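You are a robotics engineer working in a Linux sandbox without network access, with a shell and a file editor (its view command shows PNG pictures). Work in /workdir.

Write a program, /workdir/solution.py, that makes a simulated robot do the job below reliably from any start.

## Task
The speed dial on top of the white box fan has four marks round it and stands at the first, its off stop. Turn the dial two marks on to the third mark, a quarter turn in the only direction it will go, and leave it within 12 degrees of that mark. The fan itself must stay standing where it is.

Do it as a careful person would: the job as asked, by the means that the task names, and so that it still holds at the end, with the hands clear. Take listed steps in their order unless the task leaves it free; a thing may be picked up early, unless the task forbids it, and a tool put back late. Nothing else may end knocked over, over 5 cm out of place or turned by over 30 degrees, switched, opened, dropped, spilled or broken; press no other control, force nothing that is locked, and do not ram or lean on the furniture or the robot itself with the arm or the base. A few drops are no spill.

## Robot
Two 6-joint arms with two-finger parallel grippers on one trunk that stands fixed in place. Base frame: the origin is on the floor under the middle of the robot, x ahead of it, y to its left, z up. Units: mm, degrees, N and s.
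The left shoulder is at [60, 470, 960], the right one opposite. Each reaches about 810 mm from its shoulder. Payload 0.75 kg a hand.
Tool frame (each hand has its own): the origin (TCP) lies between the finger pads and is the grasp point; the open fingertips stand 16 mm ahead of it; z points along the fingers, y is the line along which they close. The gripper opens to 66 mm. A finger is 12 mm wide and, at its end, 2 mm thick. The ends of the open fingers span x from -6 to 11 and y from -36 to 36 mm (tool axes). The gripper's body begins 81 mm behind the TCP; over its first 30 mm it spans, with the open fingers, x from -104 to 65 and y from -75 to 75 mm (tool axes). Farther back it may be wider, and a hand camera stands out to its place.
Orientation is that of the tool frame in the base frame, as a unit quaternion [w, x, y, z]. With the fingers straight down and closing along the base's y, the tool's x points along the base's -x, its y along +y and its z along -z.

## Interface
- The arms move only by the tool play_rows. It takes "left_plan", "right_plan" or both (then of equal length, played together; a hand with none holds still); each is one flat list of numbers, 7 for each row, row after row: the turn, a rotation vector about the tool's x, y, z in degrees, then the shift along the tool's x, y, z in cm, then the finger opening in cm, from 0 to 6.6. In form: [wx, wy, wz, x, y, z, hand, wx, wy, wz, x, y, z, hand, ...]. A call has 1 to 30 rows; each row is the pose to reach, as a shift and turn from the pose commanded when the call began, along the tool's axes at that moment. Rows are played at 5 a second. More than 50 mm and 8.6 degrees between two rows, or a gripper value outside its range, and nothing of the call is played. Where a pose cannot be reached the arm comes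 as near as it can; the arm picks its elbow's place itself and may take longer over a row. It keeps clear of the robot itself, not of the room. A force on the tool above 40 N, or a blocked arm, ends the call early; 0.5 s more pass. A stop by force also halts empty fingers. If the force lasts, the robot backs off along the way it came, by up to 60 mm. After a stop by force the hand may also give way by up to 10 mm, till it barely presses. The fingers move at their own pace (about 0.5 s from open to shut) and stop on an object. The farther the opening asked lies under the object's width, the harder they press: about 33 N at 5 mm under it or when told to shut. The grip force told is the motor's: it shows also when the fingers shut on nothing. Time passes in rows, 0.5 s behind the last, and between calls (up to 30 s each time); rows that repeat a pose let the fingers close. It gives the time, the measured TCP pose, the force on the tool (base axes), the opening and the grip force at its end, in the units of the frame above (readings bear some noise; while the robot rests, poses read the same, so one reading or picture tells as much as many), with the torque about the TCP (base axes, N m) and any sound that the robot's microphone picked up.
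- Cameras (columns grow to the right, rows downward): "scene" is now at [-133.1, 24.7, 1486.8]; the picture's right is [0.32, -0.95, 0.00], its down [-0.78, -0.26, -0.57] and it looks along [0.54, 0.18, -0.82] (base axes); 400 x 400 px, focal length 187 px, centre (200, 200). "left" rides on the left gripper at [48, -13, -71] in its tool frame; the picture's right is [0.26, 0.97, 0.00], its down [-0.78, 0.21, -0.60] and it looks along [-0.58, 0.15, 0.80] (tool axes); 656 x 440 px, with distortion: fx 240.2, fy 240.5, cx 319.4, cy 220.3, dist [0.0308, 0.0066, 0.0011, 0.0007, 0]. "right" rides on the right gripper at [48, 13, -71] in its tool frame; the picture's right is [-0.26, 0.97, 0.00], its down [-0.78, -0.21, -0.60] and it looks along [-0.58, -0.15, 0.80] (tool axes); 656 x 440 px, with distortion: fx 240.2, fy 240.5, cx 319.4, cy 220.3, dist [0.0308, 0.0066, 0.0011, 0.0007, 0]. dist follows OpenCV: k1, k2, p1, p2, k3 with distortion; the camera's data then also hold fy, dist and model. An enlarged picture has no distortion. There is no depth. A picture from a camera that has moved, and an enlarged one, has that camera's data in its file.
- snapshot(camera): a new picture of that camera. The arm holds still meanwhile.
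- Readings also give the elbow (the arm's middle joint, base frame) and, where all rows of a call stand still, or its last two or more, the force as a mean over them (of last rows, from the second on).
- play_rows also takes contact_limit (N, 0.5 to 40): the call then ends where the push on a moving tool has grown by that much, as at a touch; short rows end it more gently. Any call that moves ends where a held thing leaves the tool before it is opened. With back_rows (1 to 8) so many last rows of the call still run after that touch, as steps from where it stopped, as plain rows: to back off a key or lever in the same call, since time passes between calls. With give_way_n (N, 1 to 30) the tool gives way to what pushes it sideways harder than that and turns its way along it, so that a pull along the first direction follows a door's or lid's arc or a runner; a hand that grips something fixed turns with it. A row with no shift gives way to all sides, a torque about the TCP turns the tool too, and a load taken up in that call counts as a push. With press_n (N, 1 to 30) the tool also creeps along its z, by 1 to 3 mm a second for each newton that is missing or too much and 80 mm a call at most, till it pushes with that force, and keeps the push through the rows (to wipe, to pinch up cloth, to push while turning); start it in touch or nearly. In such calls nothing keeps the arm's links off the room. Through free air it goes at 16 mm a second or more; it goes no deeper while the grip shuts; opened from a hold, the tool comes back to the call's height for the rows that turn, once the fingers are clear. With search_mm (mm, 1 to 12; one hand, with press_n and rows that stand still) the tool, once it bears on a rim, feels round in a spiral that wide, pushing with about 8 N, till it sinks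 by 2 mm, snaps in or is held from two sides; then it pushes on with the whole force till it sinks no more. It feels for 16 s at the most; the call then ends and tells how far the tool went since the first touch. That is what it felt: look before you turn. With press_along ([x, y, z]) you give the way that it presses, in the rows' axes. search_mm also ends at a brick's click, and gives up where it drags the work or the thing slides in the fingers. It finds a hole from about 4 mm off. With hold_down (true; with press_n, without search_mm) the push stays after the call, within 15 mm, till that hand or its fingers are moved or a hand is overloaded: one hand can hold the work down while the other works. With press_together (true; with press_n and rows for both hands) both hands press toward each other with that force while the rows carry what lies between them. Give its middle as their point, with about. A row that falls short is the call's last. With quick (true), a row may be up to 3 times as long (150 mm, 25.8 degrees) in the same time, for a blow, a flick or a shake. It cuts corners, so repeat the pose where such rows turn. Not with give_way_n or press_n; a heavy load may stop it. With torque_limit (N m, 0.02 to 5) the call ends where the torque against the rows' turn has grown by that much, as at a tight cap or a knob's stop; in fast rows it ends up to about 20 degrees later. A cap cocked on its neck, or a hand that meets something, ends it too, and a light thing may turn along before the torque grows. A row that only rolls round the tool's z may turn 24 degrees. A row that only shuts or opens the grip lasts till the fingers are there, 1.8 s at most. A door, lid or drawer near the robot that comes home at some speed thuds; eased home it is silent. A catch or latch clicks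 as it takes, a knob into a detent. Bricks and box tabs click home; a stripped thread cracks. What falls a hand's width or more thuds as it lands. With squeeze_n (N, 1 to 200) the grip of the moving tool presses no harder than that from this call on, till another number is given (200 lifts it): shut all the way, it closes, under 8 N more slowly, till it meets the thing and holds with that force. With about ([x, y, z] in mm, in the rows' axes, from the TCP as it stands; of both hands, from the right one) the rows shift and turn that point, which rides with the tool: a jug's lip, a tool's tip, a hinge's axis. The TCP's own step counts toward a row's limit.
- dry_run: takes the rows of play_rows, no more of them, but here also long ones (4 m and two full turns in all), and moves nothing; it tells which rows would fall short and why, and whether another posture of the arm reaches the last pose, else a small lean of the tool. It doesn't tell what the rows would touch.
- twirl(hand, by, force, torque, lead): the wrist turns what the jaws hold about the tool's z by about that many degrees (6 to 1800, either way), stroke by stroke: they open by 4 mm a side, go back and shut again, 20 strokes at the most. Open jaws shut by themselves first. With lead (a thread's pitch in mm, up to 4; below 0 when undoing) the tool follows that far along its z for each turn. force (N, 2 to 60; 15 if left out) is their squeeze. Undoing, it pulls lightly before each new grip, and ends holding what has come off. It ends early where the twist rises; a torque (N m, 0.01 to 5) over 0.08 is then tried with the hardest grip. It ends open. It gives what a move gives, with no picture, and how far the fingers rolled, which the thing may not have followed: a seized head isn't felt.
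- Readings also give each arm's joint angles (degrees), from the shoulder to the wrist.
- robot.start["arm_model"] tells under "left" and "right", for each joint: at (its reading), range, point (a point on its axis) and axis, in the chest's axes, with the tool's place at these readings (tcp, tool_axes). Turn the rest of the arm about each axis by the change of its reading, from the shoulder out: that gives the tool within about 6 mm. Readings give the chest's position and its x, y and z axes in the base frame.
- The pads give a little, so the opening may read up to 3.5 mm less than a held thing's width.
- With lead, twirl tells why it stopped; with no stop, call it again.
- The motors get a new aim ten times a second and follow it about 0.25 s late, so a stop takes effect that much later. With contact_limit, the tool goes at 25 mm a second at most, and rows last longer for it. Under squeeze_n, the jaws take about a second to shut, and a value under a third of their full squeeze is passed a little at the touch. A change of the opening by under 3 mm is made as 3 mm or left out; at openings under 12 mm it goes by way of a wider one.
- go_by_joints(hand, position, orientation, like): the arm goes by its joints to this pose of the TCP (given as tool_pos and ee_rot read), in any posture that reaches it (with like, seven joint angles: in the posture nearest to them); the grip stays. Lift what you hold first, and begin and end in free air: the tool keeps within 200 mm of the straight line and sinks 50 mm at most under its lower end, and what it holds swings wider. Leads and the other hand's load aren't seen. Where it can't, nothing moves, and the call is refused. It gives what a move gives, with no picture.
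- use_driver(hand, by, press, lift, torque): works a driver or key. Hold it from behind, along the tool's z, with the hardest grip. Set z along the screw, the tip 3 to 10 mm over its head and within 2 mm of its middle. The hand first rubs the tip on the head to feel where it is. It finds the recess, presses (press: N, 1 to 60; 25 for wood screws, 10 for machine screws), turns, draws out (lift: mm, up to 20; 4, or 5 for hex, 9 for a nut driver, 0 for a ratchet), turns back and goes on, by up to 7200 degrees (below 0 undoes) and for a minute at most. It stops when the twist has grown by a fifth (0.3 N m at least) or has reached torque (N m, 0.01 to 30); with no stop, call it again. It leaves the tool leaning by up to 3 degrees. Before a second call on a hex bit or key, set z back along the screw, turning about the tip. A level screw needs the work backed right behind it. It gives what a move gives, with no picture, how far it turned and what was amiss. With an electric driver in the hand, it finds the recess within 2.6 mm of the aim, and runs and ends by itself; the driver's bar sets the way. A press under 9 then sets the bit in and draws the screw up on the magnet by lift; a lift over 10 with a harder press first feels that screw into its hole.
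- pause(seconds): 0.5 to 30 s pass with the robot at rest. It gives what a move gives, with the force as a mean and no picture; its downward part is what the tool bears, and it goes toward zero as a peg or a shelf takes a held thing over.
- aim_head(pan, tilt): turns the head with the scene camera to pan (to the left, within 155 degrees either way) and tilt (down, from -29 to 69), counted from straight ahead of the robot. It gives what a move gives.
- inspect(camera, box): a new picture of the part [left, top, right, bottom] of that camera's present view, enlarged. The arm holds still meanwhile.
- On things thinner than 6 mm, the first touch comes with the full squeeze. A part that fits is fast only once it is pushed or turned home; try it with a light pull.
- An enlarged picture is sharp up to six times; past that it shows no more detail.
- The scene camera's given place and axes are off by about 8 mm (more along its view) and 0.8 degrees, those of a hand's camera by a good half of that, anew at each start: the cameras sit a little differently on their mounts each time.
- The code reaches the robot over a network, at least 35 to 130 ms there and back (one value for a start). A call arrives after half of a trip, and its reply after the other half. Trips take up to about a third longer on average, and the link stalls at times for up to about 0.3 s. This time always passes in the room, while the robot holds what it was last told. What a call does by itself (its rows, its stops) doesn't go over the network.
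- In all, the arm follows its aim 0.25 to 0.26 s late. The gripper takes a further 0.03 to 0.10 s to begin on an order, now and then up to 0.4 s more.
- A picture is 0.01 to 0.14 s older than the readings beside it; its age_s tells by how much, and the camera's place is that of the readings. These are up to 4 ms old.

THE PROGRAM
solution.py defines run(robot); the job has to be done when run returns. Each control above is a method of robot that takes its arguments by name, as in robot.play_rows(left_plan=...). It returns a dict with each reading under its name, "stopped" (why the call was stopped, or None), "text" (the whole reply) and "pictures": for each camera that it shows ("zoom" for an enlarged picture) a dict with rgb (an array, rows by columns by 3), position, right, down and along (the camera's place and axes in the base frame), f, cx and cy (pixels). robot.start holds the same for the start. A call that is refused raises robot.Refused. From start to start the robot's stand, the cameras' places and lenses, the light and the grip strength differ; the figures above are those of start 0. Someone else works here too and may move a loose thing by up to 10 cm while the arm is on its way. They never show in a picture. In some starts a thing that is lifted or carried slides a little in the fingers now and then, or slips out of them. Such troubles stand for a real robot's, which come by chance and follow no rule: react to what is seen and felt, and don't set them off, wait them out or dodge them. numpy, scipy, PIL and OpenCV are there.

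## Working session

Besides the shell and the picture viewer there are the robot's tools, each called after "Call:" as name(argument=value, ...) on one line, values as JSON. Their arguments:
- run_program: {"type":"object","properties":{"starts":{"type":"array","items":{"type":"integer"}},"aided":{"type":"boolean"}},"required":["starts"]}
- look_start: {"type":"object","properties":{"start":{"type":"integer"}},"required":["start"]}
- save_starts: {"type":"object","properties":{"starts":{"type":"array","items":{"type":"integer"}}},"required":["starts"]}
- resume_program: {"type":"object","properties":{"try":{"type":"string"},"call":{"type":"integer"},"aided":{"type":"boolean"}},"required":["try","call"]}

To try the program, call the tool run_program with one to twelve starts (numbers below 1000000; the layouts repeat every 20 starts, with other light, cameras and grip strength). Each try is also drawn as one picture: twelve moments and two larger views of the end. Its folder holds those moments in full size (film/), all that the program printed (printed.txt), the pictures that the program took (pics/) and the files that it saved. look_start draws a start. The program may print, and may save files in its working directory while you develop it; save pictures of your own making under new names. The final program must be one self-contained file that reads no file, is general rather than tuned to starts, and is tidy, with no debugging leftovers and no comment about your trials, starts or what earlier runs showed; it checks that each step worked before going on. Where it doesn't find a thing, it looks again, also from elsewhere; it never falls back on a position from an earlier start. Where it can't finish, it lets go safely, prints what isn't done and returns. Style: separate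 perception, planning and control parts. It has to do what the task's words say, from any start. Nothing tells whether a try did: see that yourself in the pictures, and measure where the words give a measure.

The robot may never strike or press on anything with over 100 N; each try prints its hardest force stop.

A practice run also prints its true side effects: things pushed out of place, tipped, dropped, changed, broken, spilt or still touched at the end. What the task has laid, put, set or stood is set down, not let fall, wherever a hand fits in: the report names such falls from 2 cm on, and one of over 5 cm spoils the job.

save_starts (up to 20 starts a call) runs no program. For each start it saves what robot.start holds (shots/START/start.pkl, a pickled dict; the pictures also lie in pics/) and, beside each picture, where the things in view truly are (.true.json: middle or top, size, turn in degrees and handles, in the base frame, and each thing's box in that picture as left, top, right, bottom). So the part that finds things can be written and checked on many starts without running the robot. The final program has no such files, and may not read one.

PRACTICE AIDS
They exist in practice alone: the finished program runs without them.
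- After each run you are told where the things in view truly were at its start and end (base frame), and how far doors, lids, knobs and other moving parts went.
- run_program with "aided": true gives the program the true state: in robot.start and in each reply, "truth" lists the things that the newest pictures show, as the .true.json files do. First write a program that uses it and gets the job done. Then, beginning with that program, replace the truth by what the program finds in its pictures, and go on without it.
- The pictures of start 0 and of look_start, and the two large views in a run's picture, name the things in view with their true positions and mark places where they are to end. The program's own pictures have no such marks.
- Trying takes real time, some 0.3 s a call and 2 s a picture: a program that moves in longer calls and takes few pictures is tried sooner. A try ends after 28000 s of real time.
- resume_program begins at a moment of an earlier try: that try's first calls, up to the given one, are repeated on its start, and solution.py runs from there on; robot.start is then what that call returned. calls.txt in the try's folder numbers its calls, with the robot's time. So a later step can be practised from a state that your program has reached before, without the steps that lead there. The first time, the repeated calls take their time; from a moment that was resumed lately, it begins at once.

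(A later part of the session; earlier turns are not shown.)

```bash
cd /workdir; wc -l dev/main.py; cat dev/main.py
```

```text
621 dev/main.py
"""Turn the speed dial on top of the box fan from its off stop to the third mark.

The head finds the four numerals round the dial. A hand camera then measures the
dial's pose from them, the fingers take the dial's bar, the wrist rolls, and the
camera reads the bar's angle against the numerals. Units: mm, degrees, N.
"""
from dataclasses import dataclass
from itertools import product

import cv2
import numpy as np
from scipy import ndimage
from scipy.optimize import least_squares
from scipy.spatial import KDTree
from scipy.spatial.transform import Rotation

# The dial's frame has its origin on the fan's top, z up along the dial's axis and
# y toward the first mark. Dial angles count clockwise from that mark.
MARKS = np.array([[0.0, 31.0, 0], [21.85, 21.8, 0], [30.87, -0.14, 0], [21.6, -21.9, 0]])
NUMERAL_CELL = 0.5
NUMERAL_ART = """
    ....####.... .....##..... .....##..... ....####....
    ...######... ...#####.... ...######... ...#######..
    ..###..###.. ..######.... ..########.. ..########..
    ..##....##.. .##..###.... .###....###. .###....###.
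    .###....###. .....###.... ........###. ........###.
    .###....###. .....###.... ........##.. ........##..
    .###....###. .....###.... .......###.. .....####...
    .###....###. .....###.... ......###... .....###....
    .###....###. .....###.... .....###.... ......####..
    .###....###. .....###.... ....###..... ........###.
    .###....###. .....###.... ...###...... ........###.
    ..##....##.. .....###.... ..###....... .###....###.
    ..###..###.. .....###.... .#########.. ..###..####.
    ...######... .##########. .##########. ..########..
    ....####.... .##########. .##########. ....####....
"""
BASE_TOP, BAR_TOP, BAR_WIDTH = 7.0, 25.0, 10.0
GOAL_ANGLE = 90.0
AIM_TOLERANCE, TASK_TOLERANCE = 5.0, 12.0
DRIFT_TOLERANCE = 15.0

# The end of a finger as the hand camera sees it: tool x, outward from the pad, tool z.
FINGER_OUTLINE = np.array([[12.3, 10.6, -4], [8.3, 1.6, 16], [8.3, 0, 16],
                           [-1.7, 0, 16], [-8.6, 1.8, -4]])
FINGERTIP_AHEAD, FINGERTIP_THICKNESS = 16.0, 2.0
WIDE_OPEN, STRADDLE = 66.0, 24.0

# How far back from the grip, along the fingers, the hand stops to look.
SURVEY, HOVER, ABOVE_BAR = 130.0, 50.0, 22.0
BASE_CLEARANCE = 3.0
# Friction in the soft shoulder swallows about this much of a change between up and down.
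SLACK = 22.0
REACH_SHARE, MAX_LEAN = 0.95, 35.0
SQUEEZE_N, TWIST_LIMIT_NM = 25.0, 1.0


class Trouble(Exception):
    """A step did not work out."""


def unit(vectors):
    return vectors / np.linalg.norm(vectors, axis=-1, keepdims=True)


def angle_between(a, b):
    return np.degrees(np.arccos(np.clip(unit(a) @ unit(b), -1, 1)))


def turn(rotation_vector):
    return Rotation.from_rotvec(rotation_vector, degrees=True).as_matrix()


@dataclass(frozen=True)
class Frame:
    """An origin and three axes (the columns of a matrix)."""
    origin: np.ndarray
    axes: np.ndarray

    def outer(self, points):
        return self.origin + np.asarray(points) @ self.axes.T

    def inner(self, points):
        return (np.asarray(points) - self.origin) @ self.axes

    def moved(self, shift=(0, 0, 0), rotation=(0, 0, 0)):
        """This frame, shifted along and turned about its own axes."""
        return Frame(self.outer(shift), self.axes @ turn(rotation))

    def raised(self, height):
        return Frame(self.origin + [0, 0, height], self.axes)

    def relative(self, other):
        """The other frame in this frame's coordinates."""
        return Frame(self.inner(other.origin), self.axes.T @ other.axes)

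    def rotation_vector(self):
        return Rotation.from_matrix(self.axes).as_rotvec(degrees=True)


def bar_frame(dial, angle):
    """The dial's frame turned so that y runs along the bar when it stands at this angle."""
    return dial.moved(rotation=[0, 0, -angle])


# ---------------------------------------------------------------- perception

def camera_frame(picture):
    axes = np.column_stack([picture[name] for name in ("right", "down", "along")])
    return Frame(np.array(picture["position"], float), Rotation.from_matrix(axes).as_matrix())


class View:
    """A grey, undistorted picture with the camera that took it."""

    def __init__(self, picture, camera):
        self.camera = camera
        self.focal = np.array([picture["f"], picture.get("fy", picture["f"])])
        self.centre = np.array([picture["cx"], picture["cy"]]) - 0.5
        self.grey = np.asarray(picture["rgb"], np.float32).mean(axis=2)
        if picture.get("dist") is not None:
            lens = np.eye(3)
            lens[:2, :2], lens[:2, 2] = np.diag(self.focal), self.centre
            self.grey = cv2.undistort(self.grey, lens, np.array(picture["dist"], float))

    def project(self, points):
        local = self.camera.inner(points)
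        return self.centre + self.focal * local[..., :2] / np.maximum(local[..., 2:], 1.0)

    def pixel_size(self, point):
        return np.linalg.norm(point - self.camera.origin) / self.focal[0]

    def top_view(self, frame, half_size, step):
        """The frame's xy plane as seen from above: x to the right, y up."""
        count = round(half_size / step)
        ticks = np.arange(-count, count + 1) * step
        x, y = np.meshgrid(ticks, -ticks)
        pixels = self.project(frame.outer(np.dstack([x, y, 0 * x]))).astype(np.float32)
        return cv2.remap(self.grey, pixels, None, cv2.INTER_CUBIC)


def ink(top, step):
    """How much darker thin strokes are than the surface round them, from 0 to 1."""
    smooth = ndimage.gaussian_filter(top, 0.8)
    disc = cv2.getStructuringElement(cv2.MORPH_ELLIPSE, (round(4.5 / step) | 1,) * 2)
    surface = cv2.morphologyEx(smooth, cv2.MORPH_CLOSE, disc)
    return (surface - smooth) / np.maximum(surface, 10)


def numeral_template(index, step, blur):
    rows = [line.split()[index] for line in NUMERAL_ART.strip().splitlines()]
    cells = np.array([[cell == "#" for cell in row] for row in rows], np.float32)
    ticks = np.arange(-round(6 / step), round(6 / step) + 1) * step / NUMERAL_CELL
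    places = np.meshgrid(*[ticks + (size - 1) / 2 for size in cells.shape], indexing="ij")
    sharp = ndimage.map_coordinates(cells, places, order=1, mode="grid-constant")
    return ndimage.gaussian_filter(sharp, blur / step)


def peak_offset(before, peak, after):
    return 0.5 * (before - after) / min(before - 2 * peak + after, -1e-6)


def match_numeral(view, dial, index, step=0.25):
    """The pixel of a numeral that lies near where the dial's pose puts it, or None."""
    place = dial.moved(MARKS[index])
    blur = np.hypot(0.2, 0.7 * view.pixel_size(place.origin))
    patch = ink(view.top_view(place, 10, step), step)
    score = cv2.matchTemplate(patch, numeral_template(index, step, blur), cv2.TM_CCOEFF_NORMED)
    row, column = np.unravel_index(score.argmax(), score.shape)
    middle = len(score) // 2
    if score.max() < 0.7 or max(abs(row - middle), abs(column - middle)) == middle:
        return None
    x = column - middle + peak_offset(*score[row, column - 1:column + 2])
    y = row - middle + peak_offset(*score[row - 1:row + 2, column])
    return view.project(place.outer([x * step, -y * step, 0]))


def fit_dial(view, guess, needed, tilt_doubt):
    """The dial's pose from its numerals, or None if fewer than needed are seen."""
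    dial = guess
    for _ in range(3):
        pixels = {index: match_numeral(view, dial, index) for index in range(len(MARKS))}
        seen = [index for index, pixel in pixels.items() if pixel is not None]
        if len(seen) < 2:
            return None
        noise = np.hypot(0.15, 0.04 / view.pixel_size(guess.origin))

        def misfit(change):
            predicted = view.project(guess.moved(change[:3], change[3:]).outer(MARKS[seen]))
            errors = (predicted - [pixels[index] for index in seen]).ravel() / noise
            return np.concatenate([errors, change[3:5] / tilt_doubt])

        fit = least_squares(misfit, np.zeros(6))
        dial = guess.moved(fit.x[:3], fit.x[3:])
    return dial if len(seen) >= needed and np.abs(fit.fun).max() < 6 else None


def dark_spots(view, plane, radius, step=0.7):
    """Lone dark spots of a numeral's size, as complex x + iy in a plane."""
    strokes = ink(view.top_view(plane, radius, step), step)
    narrow, wide = (ndimage.gaussian_filter(strokes, size / step) for size in (2.0, 5.0))
    peaks = narrow == ndimage.maximum_filter(narrow, round(7 / step))
    rows, columns = np.nonzero(peaks & (narrow > 0.05) & (narrow > 1.6 * wide))
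    middle = len(strokes) // 2
    return ((columns - middle) - 1j * (rows - middle)) * step


def dial_guesses(view, around, radius):
    """Level dial poses whose marks fall on four dark spots, the closest fit first."""
    plane = Frame(around, np.eye(3))
    spots = dark_spots(view, plane, radius)
    if len(spots) < len(MARKS):
        return []
    pattern = MARKS[:, 0] + 1j * MARKS[:, 1]
    first, last = (ends.ravel() for ends in np.meshgrid(spots, spots))
    factor = (last - first) / (pattern[-1] - pattern[0])
    plausible = (0.6 < abs(factor)) & (abs(factor) < 1.6)
    factor = factor[plausible]
    centre = first[plausible] - factor * pattern[0]
    between = centre[:, None] + factor[:, None] * pattern[1:-1]
    tree = KDTree(np.column_stack([spots.real, spots.imag]))
    miss = tree.query(np.stack([between.real, between.imag], axis=-1))[0].max(axis=1) / abs(factor)
    eye = view.camera.origin
    return [Frame(eye + (plane.outer([centre[k].real, centre[k].imag, 0]) - eye) / abs(factor[k]),
                  turn([0, 0, np.angle(factor[k], deg=True)]))
            for k in np.argsort(miss)[:120] if miss[k] < 4]


def find_dial(view, around, radius, tilt_doubt):
    """Search the picture near a point for all four numerals; the dial's pose or None."""
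    for guess in dial_guesses(view, around, radius):
        dial = fit_dial(view, guess, len(MARKS), tilt_doubt)
        if dial is not None:
            return dial
    return None


def bar_angle(view, dial, step=0.25):
    """The dial's angle: the direction of the bar's long edges. None if it is unclear."""
    def straightness(angle):
        top = view.top_view(bar_frame(dial, angle).moved([0, 0, BAR_TOP - 2]), 12, step)
        slope = ndimage.gaussian_filter(np.log(np.maximum(top, 0) + 10), 1.3, order=(0, 1)) / step
        return np.sum(np.tanh(slope / 0.05).mean(axis=0) ** 4)

    angles = np.arange(-22.0, 158.0)
    scores = ndimage.gaussian_filter1d([straightness(angle) for angle in angles], 1.5, mode="wrap")
    best = angles[scores.argmax()]
    rivals = scores[np.abs((angles - best + 90) % 180 - 90) > 25]
    return best if scores.max() > 2 * rivals.max() else None


def finger_outlines(opening):
    """Both fingers' outlines in tool coordinates."""
    return [(FINGER_OUTLINE + [0, opening / 2, 0]) * [1, side, 1] for side in (-1, 1)]


def camera_shift(view, opening):
    """How far a hand camera sits off its given place, in tool axes, or None.

    The view's camera is in tool coordinates. The shift is the one that lays the
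    fingers' outlines on dark-to-light edges of the picture.
    """
    points, outward = [], []
    for side, outline in zip((1, -1), finger_outlines(opening)):
        for start, end in zip(outline, outline[1:]):
            along = unit(view.project(end) - view.project(start))
            count = round(np.linalg.norm(end - start) / 1.5)
            points += list(np.linspace(start, end, count + 2)[1:-1])
            outward += [side * np.array([along[1], -along[0]])] * count
    points, outward = np.array(points), np.array(outward)
    pixel_size = view.pixel_size(points.mean(axis=0))
    shift = np.zeros(3)
    for across, deep, step in ((14, 6, 1.0), (5, 5, 0.35), (5, 5, 0.12)):
        gap = max(1.2 * step, 0.5) / pixel_size
        light = np.log(ndimage.gaussian_filter(view.grey, gap / 2) + 15)
        grid = np.array(list(product(*(range(-n, n + 1) for n in (across, across, deep)))))
        shifts = shift + (grid * [step, step, 3 * step]) @ view.camera.axes.T
        pixels = view.project(points - shifts[:, None])
        outside, inside = (ndimage.map_coordinates(light, (pixels + way * gap * outward).T[::-1],
                                                   order=1, mode="nearest") for way in (1, -1))
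        contrast = np.tanh((outside - inside) / 0.6)
        best = contrast.sum(axis=0).argmax()
        shift = shifts[best]
    on_edge = [np.mean(finger > 0.15) for finger in np.split(contrast[:, best], 2)]
    return shift if min(on_edge) > 0.65 else None


# ------------------------------------------------------------------ planning

class Reach:
    """Which tool poses one arm can take without stretching out."""

    def __init__(self, start, side):
        model = start["arm_model"][side]
        chest = Frame(np.array(start["chest position"]), np.array(start["chest axes"]).T)
        self.shoulder, elbow, wrist = chest.outer(model["point"])[[1, 3, 5]]
        self.radius = REACH_SHARE * (np.linalg.norm(elbow - self.shoulder) + np.linalg.norm(wrist - elbow))
        self.length = np.linalg.norm(chest.outer(model["tcp"]) - wrist) + FINGERTIP_AHEAD

    def lean(self, dial, standoff):
        """The least lean of the tool that serves from the standoff down to the grip."""
        to_shoulder = self.shoulder - dial.outer([0, 0, BAR_TOP / 2])
        distance = np.linalg.norm(to_shoulder)
        back = self.length + np.array([0, standoff])
        cosine = np.max((distance ** 2 + back ** 2 - self.radius ** 2) / (2 * distance * back))
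        allowed = np.degrees(np.arccos(np.clip(cosine, -1, 1)))
        return max(angle_between(dial.axes[:, 2], to_shoulder) - allowed, 0.0)

    def tool_axis(self, dial, standoff):
        """The fingers' direction: as nearly down the dial's axis as the arm allows."""
        lean, up = self.lean(dial, standoff), dial.axes[:, 2]
        if lean > MAX_LEAN:
            raise Trouble("the dial is too far away for a sound grip")
        return -turn(lean * unit(np.cross(up, self.shoulder - dial.origin))) @ up

    def facing(self, dial):
        """Of the two ways round to take the bar, the one with more wrist roll to spare."""
        halfway = bar_frame(dial, GOAL_ANGLE / 2).axes[:, 1]
        return 1 if halfway[:2] @ (self.shoulder - dial.origin)[:2] > 0 else -1

    def standby(self):
        """A pose in front of the shoulder, fingers down, out of the head's way."""
        place = self.shoulder + [270, -170 * np.sign(self.shoulder[1]), 140]
        return Frame(place, np.diag([-1.0, 1.0, -1.0]))


def grip_pose(dial, angle, tool_axis, facing, standoff=0.0):
    """The tool pose that straddles the bar at a dial angle, or a standoff back from it.

    The tool's axis crosses the dial's midway up the gripped part of the bar, so a
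    leaning hand can drive the dial like a universal joint, by rolling alone.
    """
    closing = unit(np.cross(tool_axis, facing * bar_frame(dial, angle).axes[:, 1]))
    axes = np.column_stack([np.cross(closing, tool_axis), closing, tool_axis])
    lean = np.radians(angle_between(-tool_axis, dial.axes[:, 2]))
    tips = BASE_TOP + BASE_CLEARANCE + (STRADDLE / 2 + FINGERTIP_THICKNESS) * np.sin(lean)
    crossing = (tips - BAR_WIDTH / 2 * np.sin(lean) + BAR_TOP) / 2
    back = FINGERTIP_AHEAD - (crossing - tips) / np.cos(lean) + standoff
    return Frame(dial.outer([0, 0, crossing]) - back * tool_axis, axes)


# ------------------------------------------------------------------- control

class Hand:
    """One arm with its gripper and camera."""

    def __init__(self, robot, side):
        self.robot, self.side = robot, side
        self.reach = Reach(robot.start, side)
        self._note(robot.start)
        self.opening = WIDE_OPEN
        self.lens = robot.start["pictures"][side]
        self.mount = self.pose.relative(camera_frame(self.lens))
        self.shift = np.zeros(3)

    def _note(self, reply):
        w, x, y, z = reply[f"{self.side}_ee_rot"]
        self.pose = Frame(np.array(reply[f"{self.side}_tool_pos"], float),
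                          Rotation.from_quat([x, y, z, w]).as_matrix())
        self.width = reply[f"{self.side}_gripper_width"]

    def _play(self, rotation, shift, count, **options):
        """Ease through a turn and shift in tool axes; returns why it stopped, or None."""
        shares = (1 - np.cos(np.linspace(0, np.pi, count + 1)[1:])) / 2
        rows = [[*share * np.asarray(rotation), *share * np.asarray(shift) / 10, self.opening / 10]
                for share in [*shares, 1, 1]]
        reply = self.robot.play_rows(**{f"{self.side}_plan": np.ravel(rows).tolist()}, **options)
        self._note(reply)
        return reply["stopped"]

    def _travel(self, start, goal, pace):
        way = start.relative(goal)
        rotation = way.rotation_vector()
        count = max(np.linalg.norm(way.origin) / pace, np.linalg.norm(rotation) / 5, 2)
        return self._play(rotation, way.origin, min(int(np.ceil(count)), 28))

    def move(self, goal, pace=25.0):
        """Go straight to a pose, by about pace mm a row.

        Joint friction alone can set off the force stop, so a stop is given two more goes.
        """
        if all(self._travel(self.pose, goal, pace) for _ in range(3)):
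            raise Trouble(f"the {self.side} arm keeps being stopped")
        if np.linalg.norm(goal.origin - self.pose.origin) > 2 * SLACK:
            raise Trouble(f"the {self.side} arm fell short of its goal")

    def lower_to(self, goal):
        """Come slowly down on a pose, so that the shoulder always ends at one side of its slack."""
        above = goal.raised(2 * SLACK)
        self.move(above, pace=10.0)
        self._travel(above, goal, pace=4.0)

    def roll_to(self, goal):
        """Roll about the fingers' direction, stroke by stroke as long as that gains ground."""
        left_before = np.inf
        while True:
            left = self.pose.relative(goal).rotation_vector()[2]
            print("remaining", left, self.width)
            if abs(left) < 1.5 or abs(left) > left_before - 3:
                return left
            self._play([0, 0, left], [0, 0, 0], int(abs(left) / 5) + 1, torque_limit=TWIST_LIMIT_NM)
            left_before = abs(left)

    def set_opening(self, opening, **options):
        self.opening = opening
        self._play([0, 0, 0], [0, 0, 0], 1, **options)

    def let_go(self):
        """Free the bar, if held, lift the fingers clear of it and open them wide."""
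        if self.opening < STRADDLE:
            self.set_opening(STRADDLE)
        if self.opening < WIDE_OPEN:
            self.move(self.pose.raised(2.5 * SLACK), pace=8.0)
            self.set_opening(WIDE_OPEN)

    def park(self):
        self.let_go()
        self.move(self.reach.standby())

    def picture(self, points=None):
        """The whole picture, or an enlargement that holds these points (tool coordinates)."""
        if points is None:
            return self.robot.snapshot(camera=self.side)["pictures"][self.side]
        pixels = View(self.lens, self.mount).project(points - self.shift)
        size = np.array(self.lens["rgb"].shape[1::-1])
        corners = np.clip([pixels.min(axis=0) - 30, pixels.max(axis=0) + 30], 0, size)
        box = corners.astype(int).ravel().tolist()
        return self.robot.inspect(camera=self.side, box=box)["pictures"]["zoom"]

    def view(self, picture):
        """The picture with the camera where the fingertips show it to be."""
        camera = camera_frame(picture)
        axes = camera.axes @ self.mount.axes.T
        self.pose = Frame(camera.origin - axes @ self.mount.origin, axes)
        return View(picture, Frame(camera.origin + axes @ self.shift, camera.axes))


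def search_with_head(robot):
    """Sweep the space before the robot with enlarged pictures; the dial's pose or None."""
    lens = robot.start["pictures"]["scene"]
    half = lens["f"] * np.tan(np.radians(12.5))
    box = [round(lens[axis] + way * half) for way in (-1, 1) for axis in ("cx", "cy")]
    for tilt, pan in product((45, 30, 60), (0, 20, -20, 40, -40)):
        robot.aim_head(pan=pan, tilt=tilt)
        picture = robot.inspect(camera="scene", box=box)["pictures"]["zoom"]
        view = View(picture, camera_frame(picture))
        dial = find_dial(view, view.camera.outer([0, 0, 900]), 280, tilt_doubt=0.5)
        if dial is not None:
            return dial
    return None


def search_with_hand(hand):
    """Look about with a hand's camera from its standby place; the dial's pose or None."""
    inward = np.sign(hand.reach.shoulder[1])
    beyond_fingers = np.array(list(product((-150, -450), (-150, 150), (260,))))
    for roll in (45, 20, 70, -5):
        hand.move(hand.reach.standby().moved(rotation=[0, 0, inward * roll]))
        view = hand.view(hand.picture(beyond_fingers))
        dial = find_dial(view, hand.pose.outer(beyond_fingers.mean(axis=0)), 280, tilt_doubt=2.0)
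        if dial is not None:
            return dial
    hand.park()
    return None


def locate_dial(robot, hands):
    for hand in hands:
        hand.park()
    dial = search_with_head(robot) or search_with_hand(hands[0]) or search_with_hand(hands[1])
    if dial is None:
        raise Trouble("the dial was not found")
    return dial


class DialWork:
    """One hand at the dial, steered by its own camera."""

    def __init__(self, hand, dial):
        self.hand, self.dial = hand, dial
        self.angle = 0.0
        self.facing = hand.reach.facing(dial)
        self.tool_axis = -dial.axes[:, 2]

    def _pose(self, standoff, angle=None):
        angle = self.angle if angle is None else angle
        return grip_pose(self.dial, angle, self.tool_axis, self.facing, standoff)

    def _error(self, standoff):
        """How far the hand is off its pose at this standoff: across the bar, along it, in height."""
        offset = self.hand.pose.origin - self._pose(standoff).origin
        return np.abs(offset @ bar_frame(self.dial, self.angle).axes)

    def _close_up(self):
        points = [self.hand.pose.inner(self.dial.outer(MARKS)), *finger_outlines(self.hand.opening)]
        return self.hand.picture(np.vstack(points))

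    def _measure(self, picture):
        """Renew the dial's pose; near the grip the fingers may hide two numerals."""
        view = self.hand.view(picture)
        dial = find_dial(view, self.dial.origin, 70, tilt_doubt=4.0) or fit_dial(view, self.dial, 2, 1.0)
        if dial is None:
            raise Trouble("the hand's camera lost the dial")
        self.dial = dial
        return view

    def _hover_poses(self):
        """A pose to look from, then others in case that view does not serve."""
        for roll, extra in ((0, 0), (25, -10), (-25, 0), (50, -10)):
            yield self._pose(HOVER + extra, self.angle + roll)

    def survey(self):
        """Find the dial anew from well above it, or else from above the places round it."""
        reach = self.hand.reach
        for x, y in ((0, 0), (0, 80), (80, 0), (0, -80), (-80, 0)):
            guess = self.dial.moved([x, y, 0])
            if reach.lean(guess, SURVEY) > MAX_LEAN:
                continue
            self.hand.move(grip_pose(guess, 0, reach.tool_axis(guess, SURVEY), self.facing, SURVEY))
            dial = find_dial(self.hand.view(self.hand.picture()), guess.origin, 180, tilt_doubt=4.0)
            if dial is not None:
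                self.dial, self.tool_axis = dial, reach.tool_axis(dial, HOVER)
                return
        raise Trouble("the hand's camera does not find the dial within reach")

    def calibrate(self):
        """Find the camera's true place from the fingertips, seen against the fan's top."""
        for pose in self._hover_poses():
            self.hand.lower_to(pose)
            picture = self._close_up()
            shift = camera_shift(View(picture, self.hand.mount), self.hand.width)
            if shift is not None:
                self.hand.shift = shift
                self._measure(picture)
                self.tool_axis = self.hand.reach.tool_axis(self.dial, HOVER)
                return
        raise Trouble("the hand's camera does not make out the fingertips")

    def read_angle(self):
        """Read the bar's angle against the numerals, with the fingers wide open above it."""
        for pose in self._hover_poses():
            self.hand.lower_to(pose)
            view = self._measure(self._close_up())
            angle = bar_angle(view, self.dial)
            between_fingers = self._error(HOVER)[0] < WIDE_OPEN / 4
            if angle is not None and between_fingers:
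                self.angle = angle
                return
        raise Trouble("the dial's angle cannot be read")

    def _align(self, standoff, tolerance):
        """Move and look in turn until the fingers are seen to be in place."""
        for _ in range(6):
            self.hand.lower_to(self._pose(standoff))
            self._measure(self._close_up())
            print("align", standoff, ((self.hand.pose.origin - self._pose(standoff).origin) @ bar_frame(self.dial, self.angle).axes).round(1))
            if np.all(self._error(standoff) < tolerance):
                return
        raise Trouble("the fingers do not line up with the dial")

    def take_bar(self):
        """Lower the half-open fingers over the bar, checking by sight, and close them."""
        self.hand.set_opening(STRADDLE)
        self._align(ABOVE_BAR, tolerance=(3.0, 3.0, 6.0))
        self._align(0.0, tolerance=(2.0, 2.0, 3.0))
        self.hand.set_opening(0.0, squeeze_n=SQUEEZE_N)
        if not BAR_WIDTH - 5 < self.hand.width < BAR_WIDTH + 8:
            raise Trouble(f"the fingers closed to {self.hand.width:.0f} mm, not on the dial's bar")

    def turn_to(self, angle):
        """Turn the held bar to a dial angle, as far as the wrist's readings can tell."""
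        roll = self._pose(0).relative(self._pose(0, angle)).rotation_vector()
        self.angle = angle - self.hand.roll_to(self.hand.pose.moved(rotation=roll))


def set_dial(robot, hands):
    """Find the dial and turn it until it is seen at the goal; returns its angle."""
    dial = locate_dial(robot, hands)
    hand = min(hands, key=lambda hand: (hand.reach.lean(dial, HOVER),
                                        np.linalg.norm(hand.reach.shoulder - dial.origin)))
    work = DialWork(hand, dial)
    work.survey()
    work.calibrate()
    work.read_angle()
    for _ in range(3):
        if abs(work.angle - GOAL_ANGLE) <= AIM_TOLERANCE:
            break
        print(f"The dial stands at {work.angle:.0f} degrees; turning it with the {hand.side} hand.")
        work.take_bar()
        place = work.dial.origin
        work.turn_to(GOAL_ANGLE)
        hand.let_go()
        work.read_angle()
        drift = np.linalg.norm(work.dial.origin - place)
        if drift > DRIFT_TOLERANCE:
            print(f"Warning: the fan has shifted by about {drift:.0f} mm.")
    if abs(work.angle - GOAL_ANGLE) > TASK_TOLERANCE:
        raise Trouble(f"the dial stays at {work.angle:.0f} degrees")
    return work.angle


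def withdraw(robot, hands):
    for hand in hands:
        try:
            hand.park()
        except (Trouble, robot.Refused) as trouble:
            print(f"The {hand.side} hand is not back in its place: {trouble}.")


def run(robot):
    hands = [Hand(robot, side) for side in ("left", "right")]
    for _ in range(3):
        try:
            angle = set_dial(robot, hands)
            print(f"Done: the dial stands at {angle:.0f} degrees, at the third mark.")
            return
        except (Trouble, robot.Refused) as trouble:
            print(f"Backing off: {trouble}.")
        finally:
            withdraw(robot, hands)
    print("Not done: the dial was not seen to stand at the third mark.")
```

```bash
cd /workdir; cat dev/wrap.py; echo ------; cat dev/fault1.py; echo ------; cat dev/fault2.py; echo -----; cat dev/test7.py; echo -----; cat dev/test8.py; ls runs
```

```text
_run = run
def run(robot):
    log = open("log.txt", "w")
    class Spy:
        start = robot.start
        Refused = robot.Refused
        def __getattr__(self, name):
            def call(**kw):
                out = getattr(robot, name)(**kw)
                if name == "play_rows":
                    side = "left" if "left_plan" in kw else "right"
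                    rows = np.reshape(kw[side + "_plan"], (-1, 7))
                    extra = [l for l in out["text"].split("\n") if not l.startswith(("left_", "right_", "chest", "head", "t:")) and "joints allow" not in l]
                    print(out["t"], side[0], len(rows), (rows[-1] * [1, 1, 1, 10, 10, 10, 10]).round(1).tolist(), {k: v for k, v in kw.items() if "plan" not in k}, "P", out[side + "_tool_pos"], "F", out[side + "_force"], "Tz", out[side + "_torque"][2], "w", out[side + "_gripper_width"], "J", out[side + "_joint angles"], extra, file=log, flush=True)
                else:
                    t = [(x["name"][:9], x["centre"], x.get("now")) for x in out.get("truth", []) if "rotor" not in x["name"]]
                    print("   ", name, t, file=log, flush=True)
                return out
            return call
    _run(Spy())
------


# fault injection: head blind, first estimate 95 mm off, first turn overshoots
search_with_head = lambda robot: None
_locate = locate_dial
def locate_dial(robot, hands):
    d = _locate(robot, hands)
    print("hand search found", d.origin.round(0), d.rotation_vector().round(0))
    a = (robot.start["left_tool_pos"][0] * 37) % 360
    off = 95 * np.array([np.cos(np.radians(a)), np.sin(np.radians(a)), 0])
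    print("offset", off.round(0))
    return Frame(d.origin + off, d.axes)
_turn = DialWork.turn_to
_n = [0]
def _turn_to(self, angle):
    _n[0] += 1
    _turn(self, angle + (28 if _n[0] == 1 else 0))
DialWork.turn_to = _turn_to
------


# force the right hand
_set = set_dial
set_dial = lambda robot, hands: (hands[0].park(), _set(robot, hands[1:]))[1]
-----
import sys, pickle, importlib, numpy as np, collections
from multiprocessing import Pool
sys.path[:0]=['/workdir/dev']
from io_ import load
S=importlib.import_module(sys.argv[1])
np.set_printoptions(precision=1,suppress=True,linewidth=200)
st=pickle.load(open('/workdir/shots/7/start.pkl','rb'))
def mount(side):
    w,x,y,z=st[side+'_ee_rot']
    return S.Frame(np.array(st[side+'_tool_pos']),S.Rotation.from_quat([x,y,z,w]).as_matrix()).relative(S.camera_frame(st['pictures'][side]))
def job(it):
    return S.camera_shift(S.View(load(it['f']),mount(it['side'])),it['w'])
if __name__=='__main__':
    items=pickle.load(open('/workdir/dev/set.pkl','rb'))
    with Pool() as p: res=p.map(job,items)
    pickle.dump(res,open(f'/workdir/dev/res_{sys.argv[1]}.pkl','wb'))
    g=collections.defaultdict(list)
    for it,r in zip(items,res): g[it['side'],it['start']].append((it,r))
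    tot=collections.Counter()
    for k in sorted(g):
        ok=np.array([r for it,r in g[k] if r is not None]).reshape(-1,3)
        med=np.median(ok,axis=0) if len(ok) else np.zeros(3)
        out=[]
        for wide in (True,False):
            rs=[r for it,r in g[k] if (it['w']>50)==wide]
            e=[np.linalg.norm(r-med) for r in rs if r is not None]
            out.append(f"n{len(rs)} none{len(rs)-len(e)} bad{sum(x>3 for x in e)} max{max(e,default=0):.1f}")
            tot[k[0],wide,'n']+=len(rs); tot[k[0],wide,'none']+=len(rs)-len(e); tot[k[0],wide,'bad']+=sum(x>3 for x in e)
        if len(sys.argv)>2: print(k,med,out)
    for side in ('left','right'):
        for wide in (True,False): print(side,'wide' if wide else 'narrow',[ (x,tot[side,wide,x]) for x in ('n','none','bad')])
-----
import sys, pickle, numpy as np, collections
from itertools import product
from scipy import ndimage
from multiprocessing import Pool
sys.path[:0]=['/workdir/dev']; sys.argv=['x','main']
from test7 import S, mount, load
from main import finger_outlines, unit
items=pickle.load(open('/workdir/dev/set.pkl','rb')); res=pickle.load(open('/workdir/dev/res_vb.pkl','rb'))
g=collections.defaultdict(list)
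for it,r in zip(items,res):
    if r is not None: g[it['side'],it['start']].append(r)
truth={k:np.median(v,axis=0) for k,v in g.items()}
items=[it for it in items if it['w']>50]
def shift(view, opening, scale, bright, even):
    points, outward, seg = [], [], []
    for side, outline in zip((1, -1), finger_outlines(opening)):
        for start, end in zip(outline, outline[1:]):
            along = unit(view.project(end) - view.project(start))
            count = 8 if even else round(np.linalg.norm(end - start) / 1.5)
            points += list(np.linspace(start, end, count + 2)[1:-1])
            outward += [side * np.array([along[1], -along[0]])] * count
    points, outward = np.array(points), np.array(outward)
    pixel_size = view.pixel_size(points.mean(axis=0))
    shift = np.zeros(3)
    for across, deep, step in ((14, 6, 1.0), (5, 5, 0.35), (5, 5, 0.12)):
        gap = max(1.2 * step, 0.5) / pixel_size
        light = np.log(ndimage.gaussian_filter(view.grey, gap / 2) + 15)
        grid = np.array(list(product(*(range(-n, n + 1) for n in (across, across, deep)))))
        shifts = shift + (grid * [step, step, 3 * step]) @ view.camera.axes.T
        pixels = view.project(points - shifts[:, None])
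        outside, inside = (ndimage.map_coordinates(light, (pixels + way * gap * outward).T[::-1], order=1, mode="nearest") for way in (1, -1))
        c = np.tanh((outside - inside) / scale)
        contrast = np.maximum(c, -bright * c)
        best = contrast.sum(axis=0).argmax()
        shift = shifts[best]
    d=np.abs(outside-inside)[:,best]
    return shift, min(np.mean(f>0.08) for f in np.split(d,2))
VS=[(.6,-1,0),(.6,0,0),(.3,0,0),(.3,.5,0),(.2,.5,0),(.2,1,0),(.15,.7,0),(.6,-1,1),(.3,.5,1),(.2,1,1),(.2,.7,1),(.15,.7,1)]
def job(it):
    v=S.View(load(it['f']),mount(it['side']))
    return [(lambda s,q:(np.linalg.norm(s-truth[it['side'],it['start']]),q))(*shift(v,it['w'],*p)) for p in VS]
if __name__=='__main__':
    np.set_printoptions(precision=2,suppress=True,linewidth=200)
    with Pool() as p: R=np.array(p.map(job,items))
    for i,v in enumerate(VS):
        e,q=R[:,i].T; bad=e>2.5
        print(v,'bad',bad.sum(),'q bad',np.sort(q[bad]),'q good low',np.sort(q[~bad])[:12],'err95 %.2f'%np.percentile(e[~bad],95))
    print([items[k]['f'][14:] for k in np.nonzero((R[:,:,0]>2.5).sum(1)>6)[0]])
002_start0
003_start1
003_start10
003_start11
003_start12
003_start2
003_start3
003_start4
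003_start5
003_start6
003_start7
003_start8
003_start9
004_start0
004_start1
004_start2
005_start0
005_start2
006_start13
006_start14
006_start15
006_start16
006_start17
006_start18
006_start19
006_start22
006_start25
007_start13
007_start15
007_start22
008_start0
008_start13
008_start15
008_start18
008_start22
008_start25
009_start3
009_start4
009_start5
009_start7
010_start3
010_start4
010_start5
010_start7
010_start8
011_start11
011_start4
011_start7
011_start8
011_start9
012_start1
012_start10
012_start13
012_start16
012_start18
012_start4
012_start7
```

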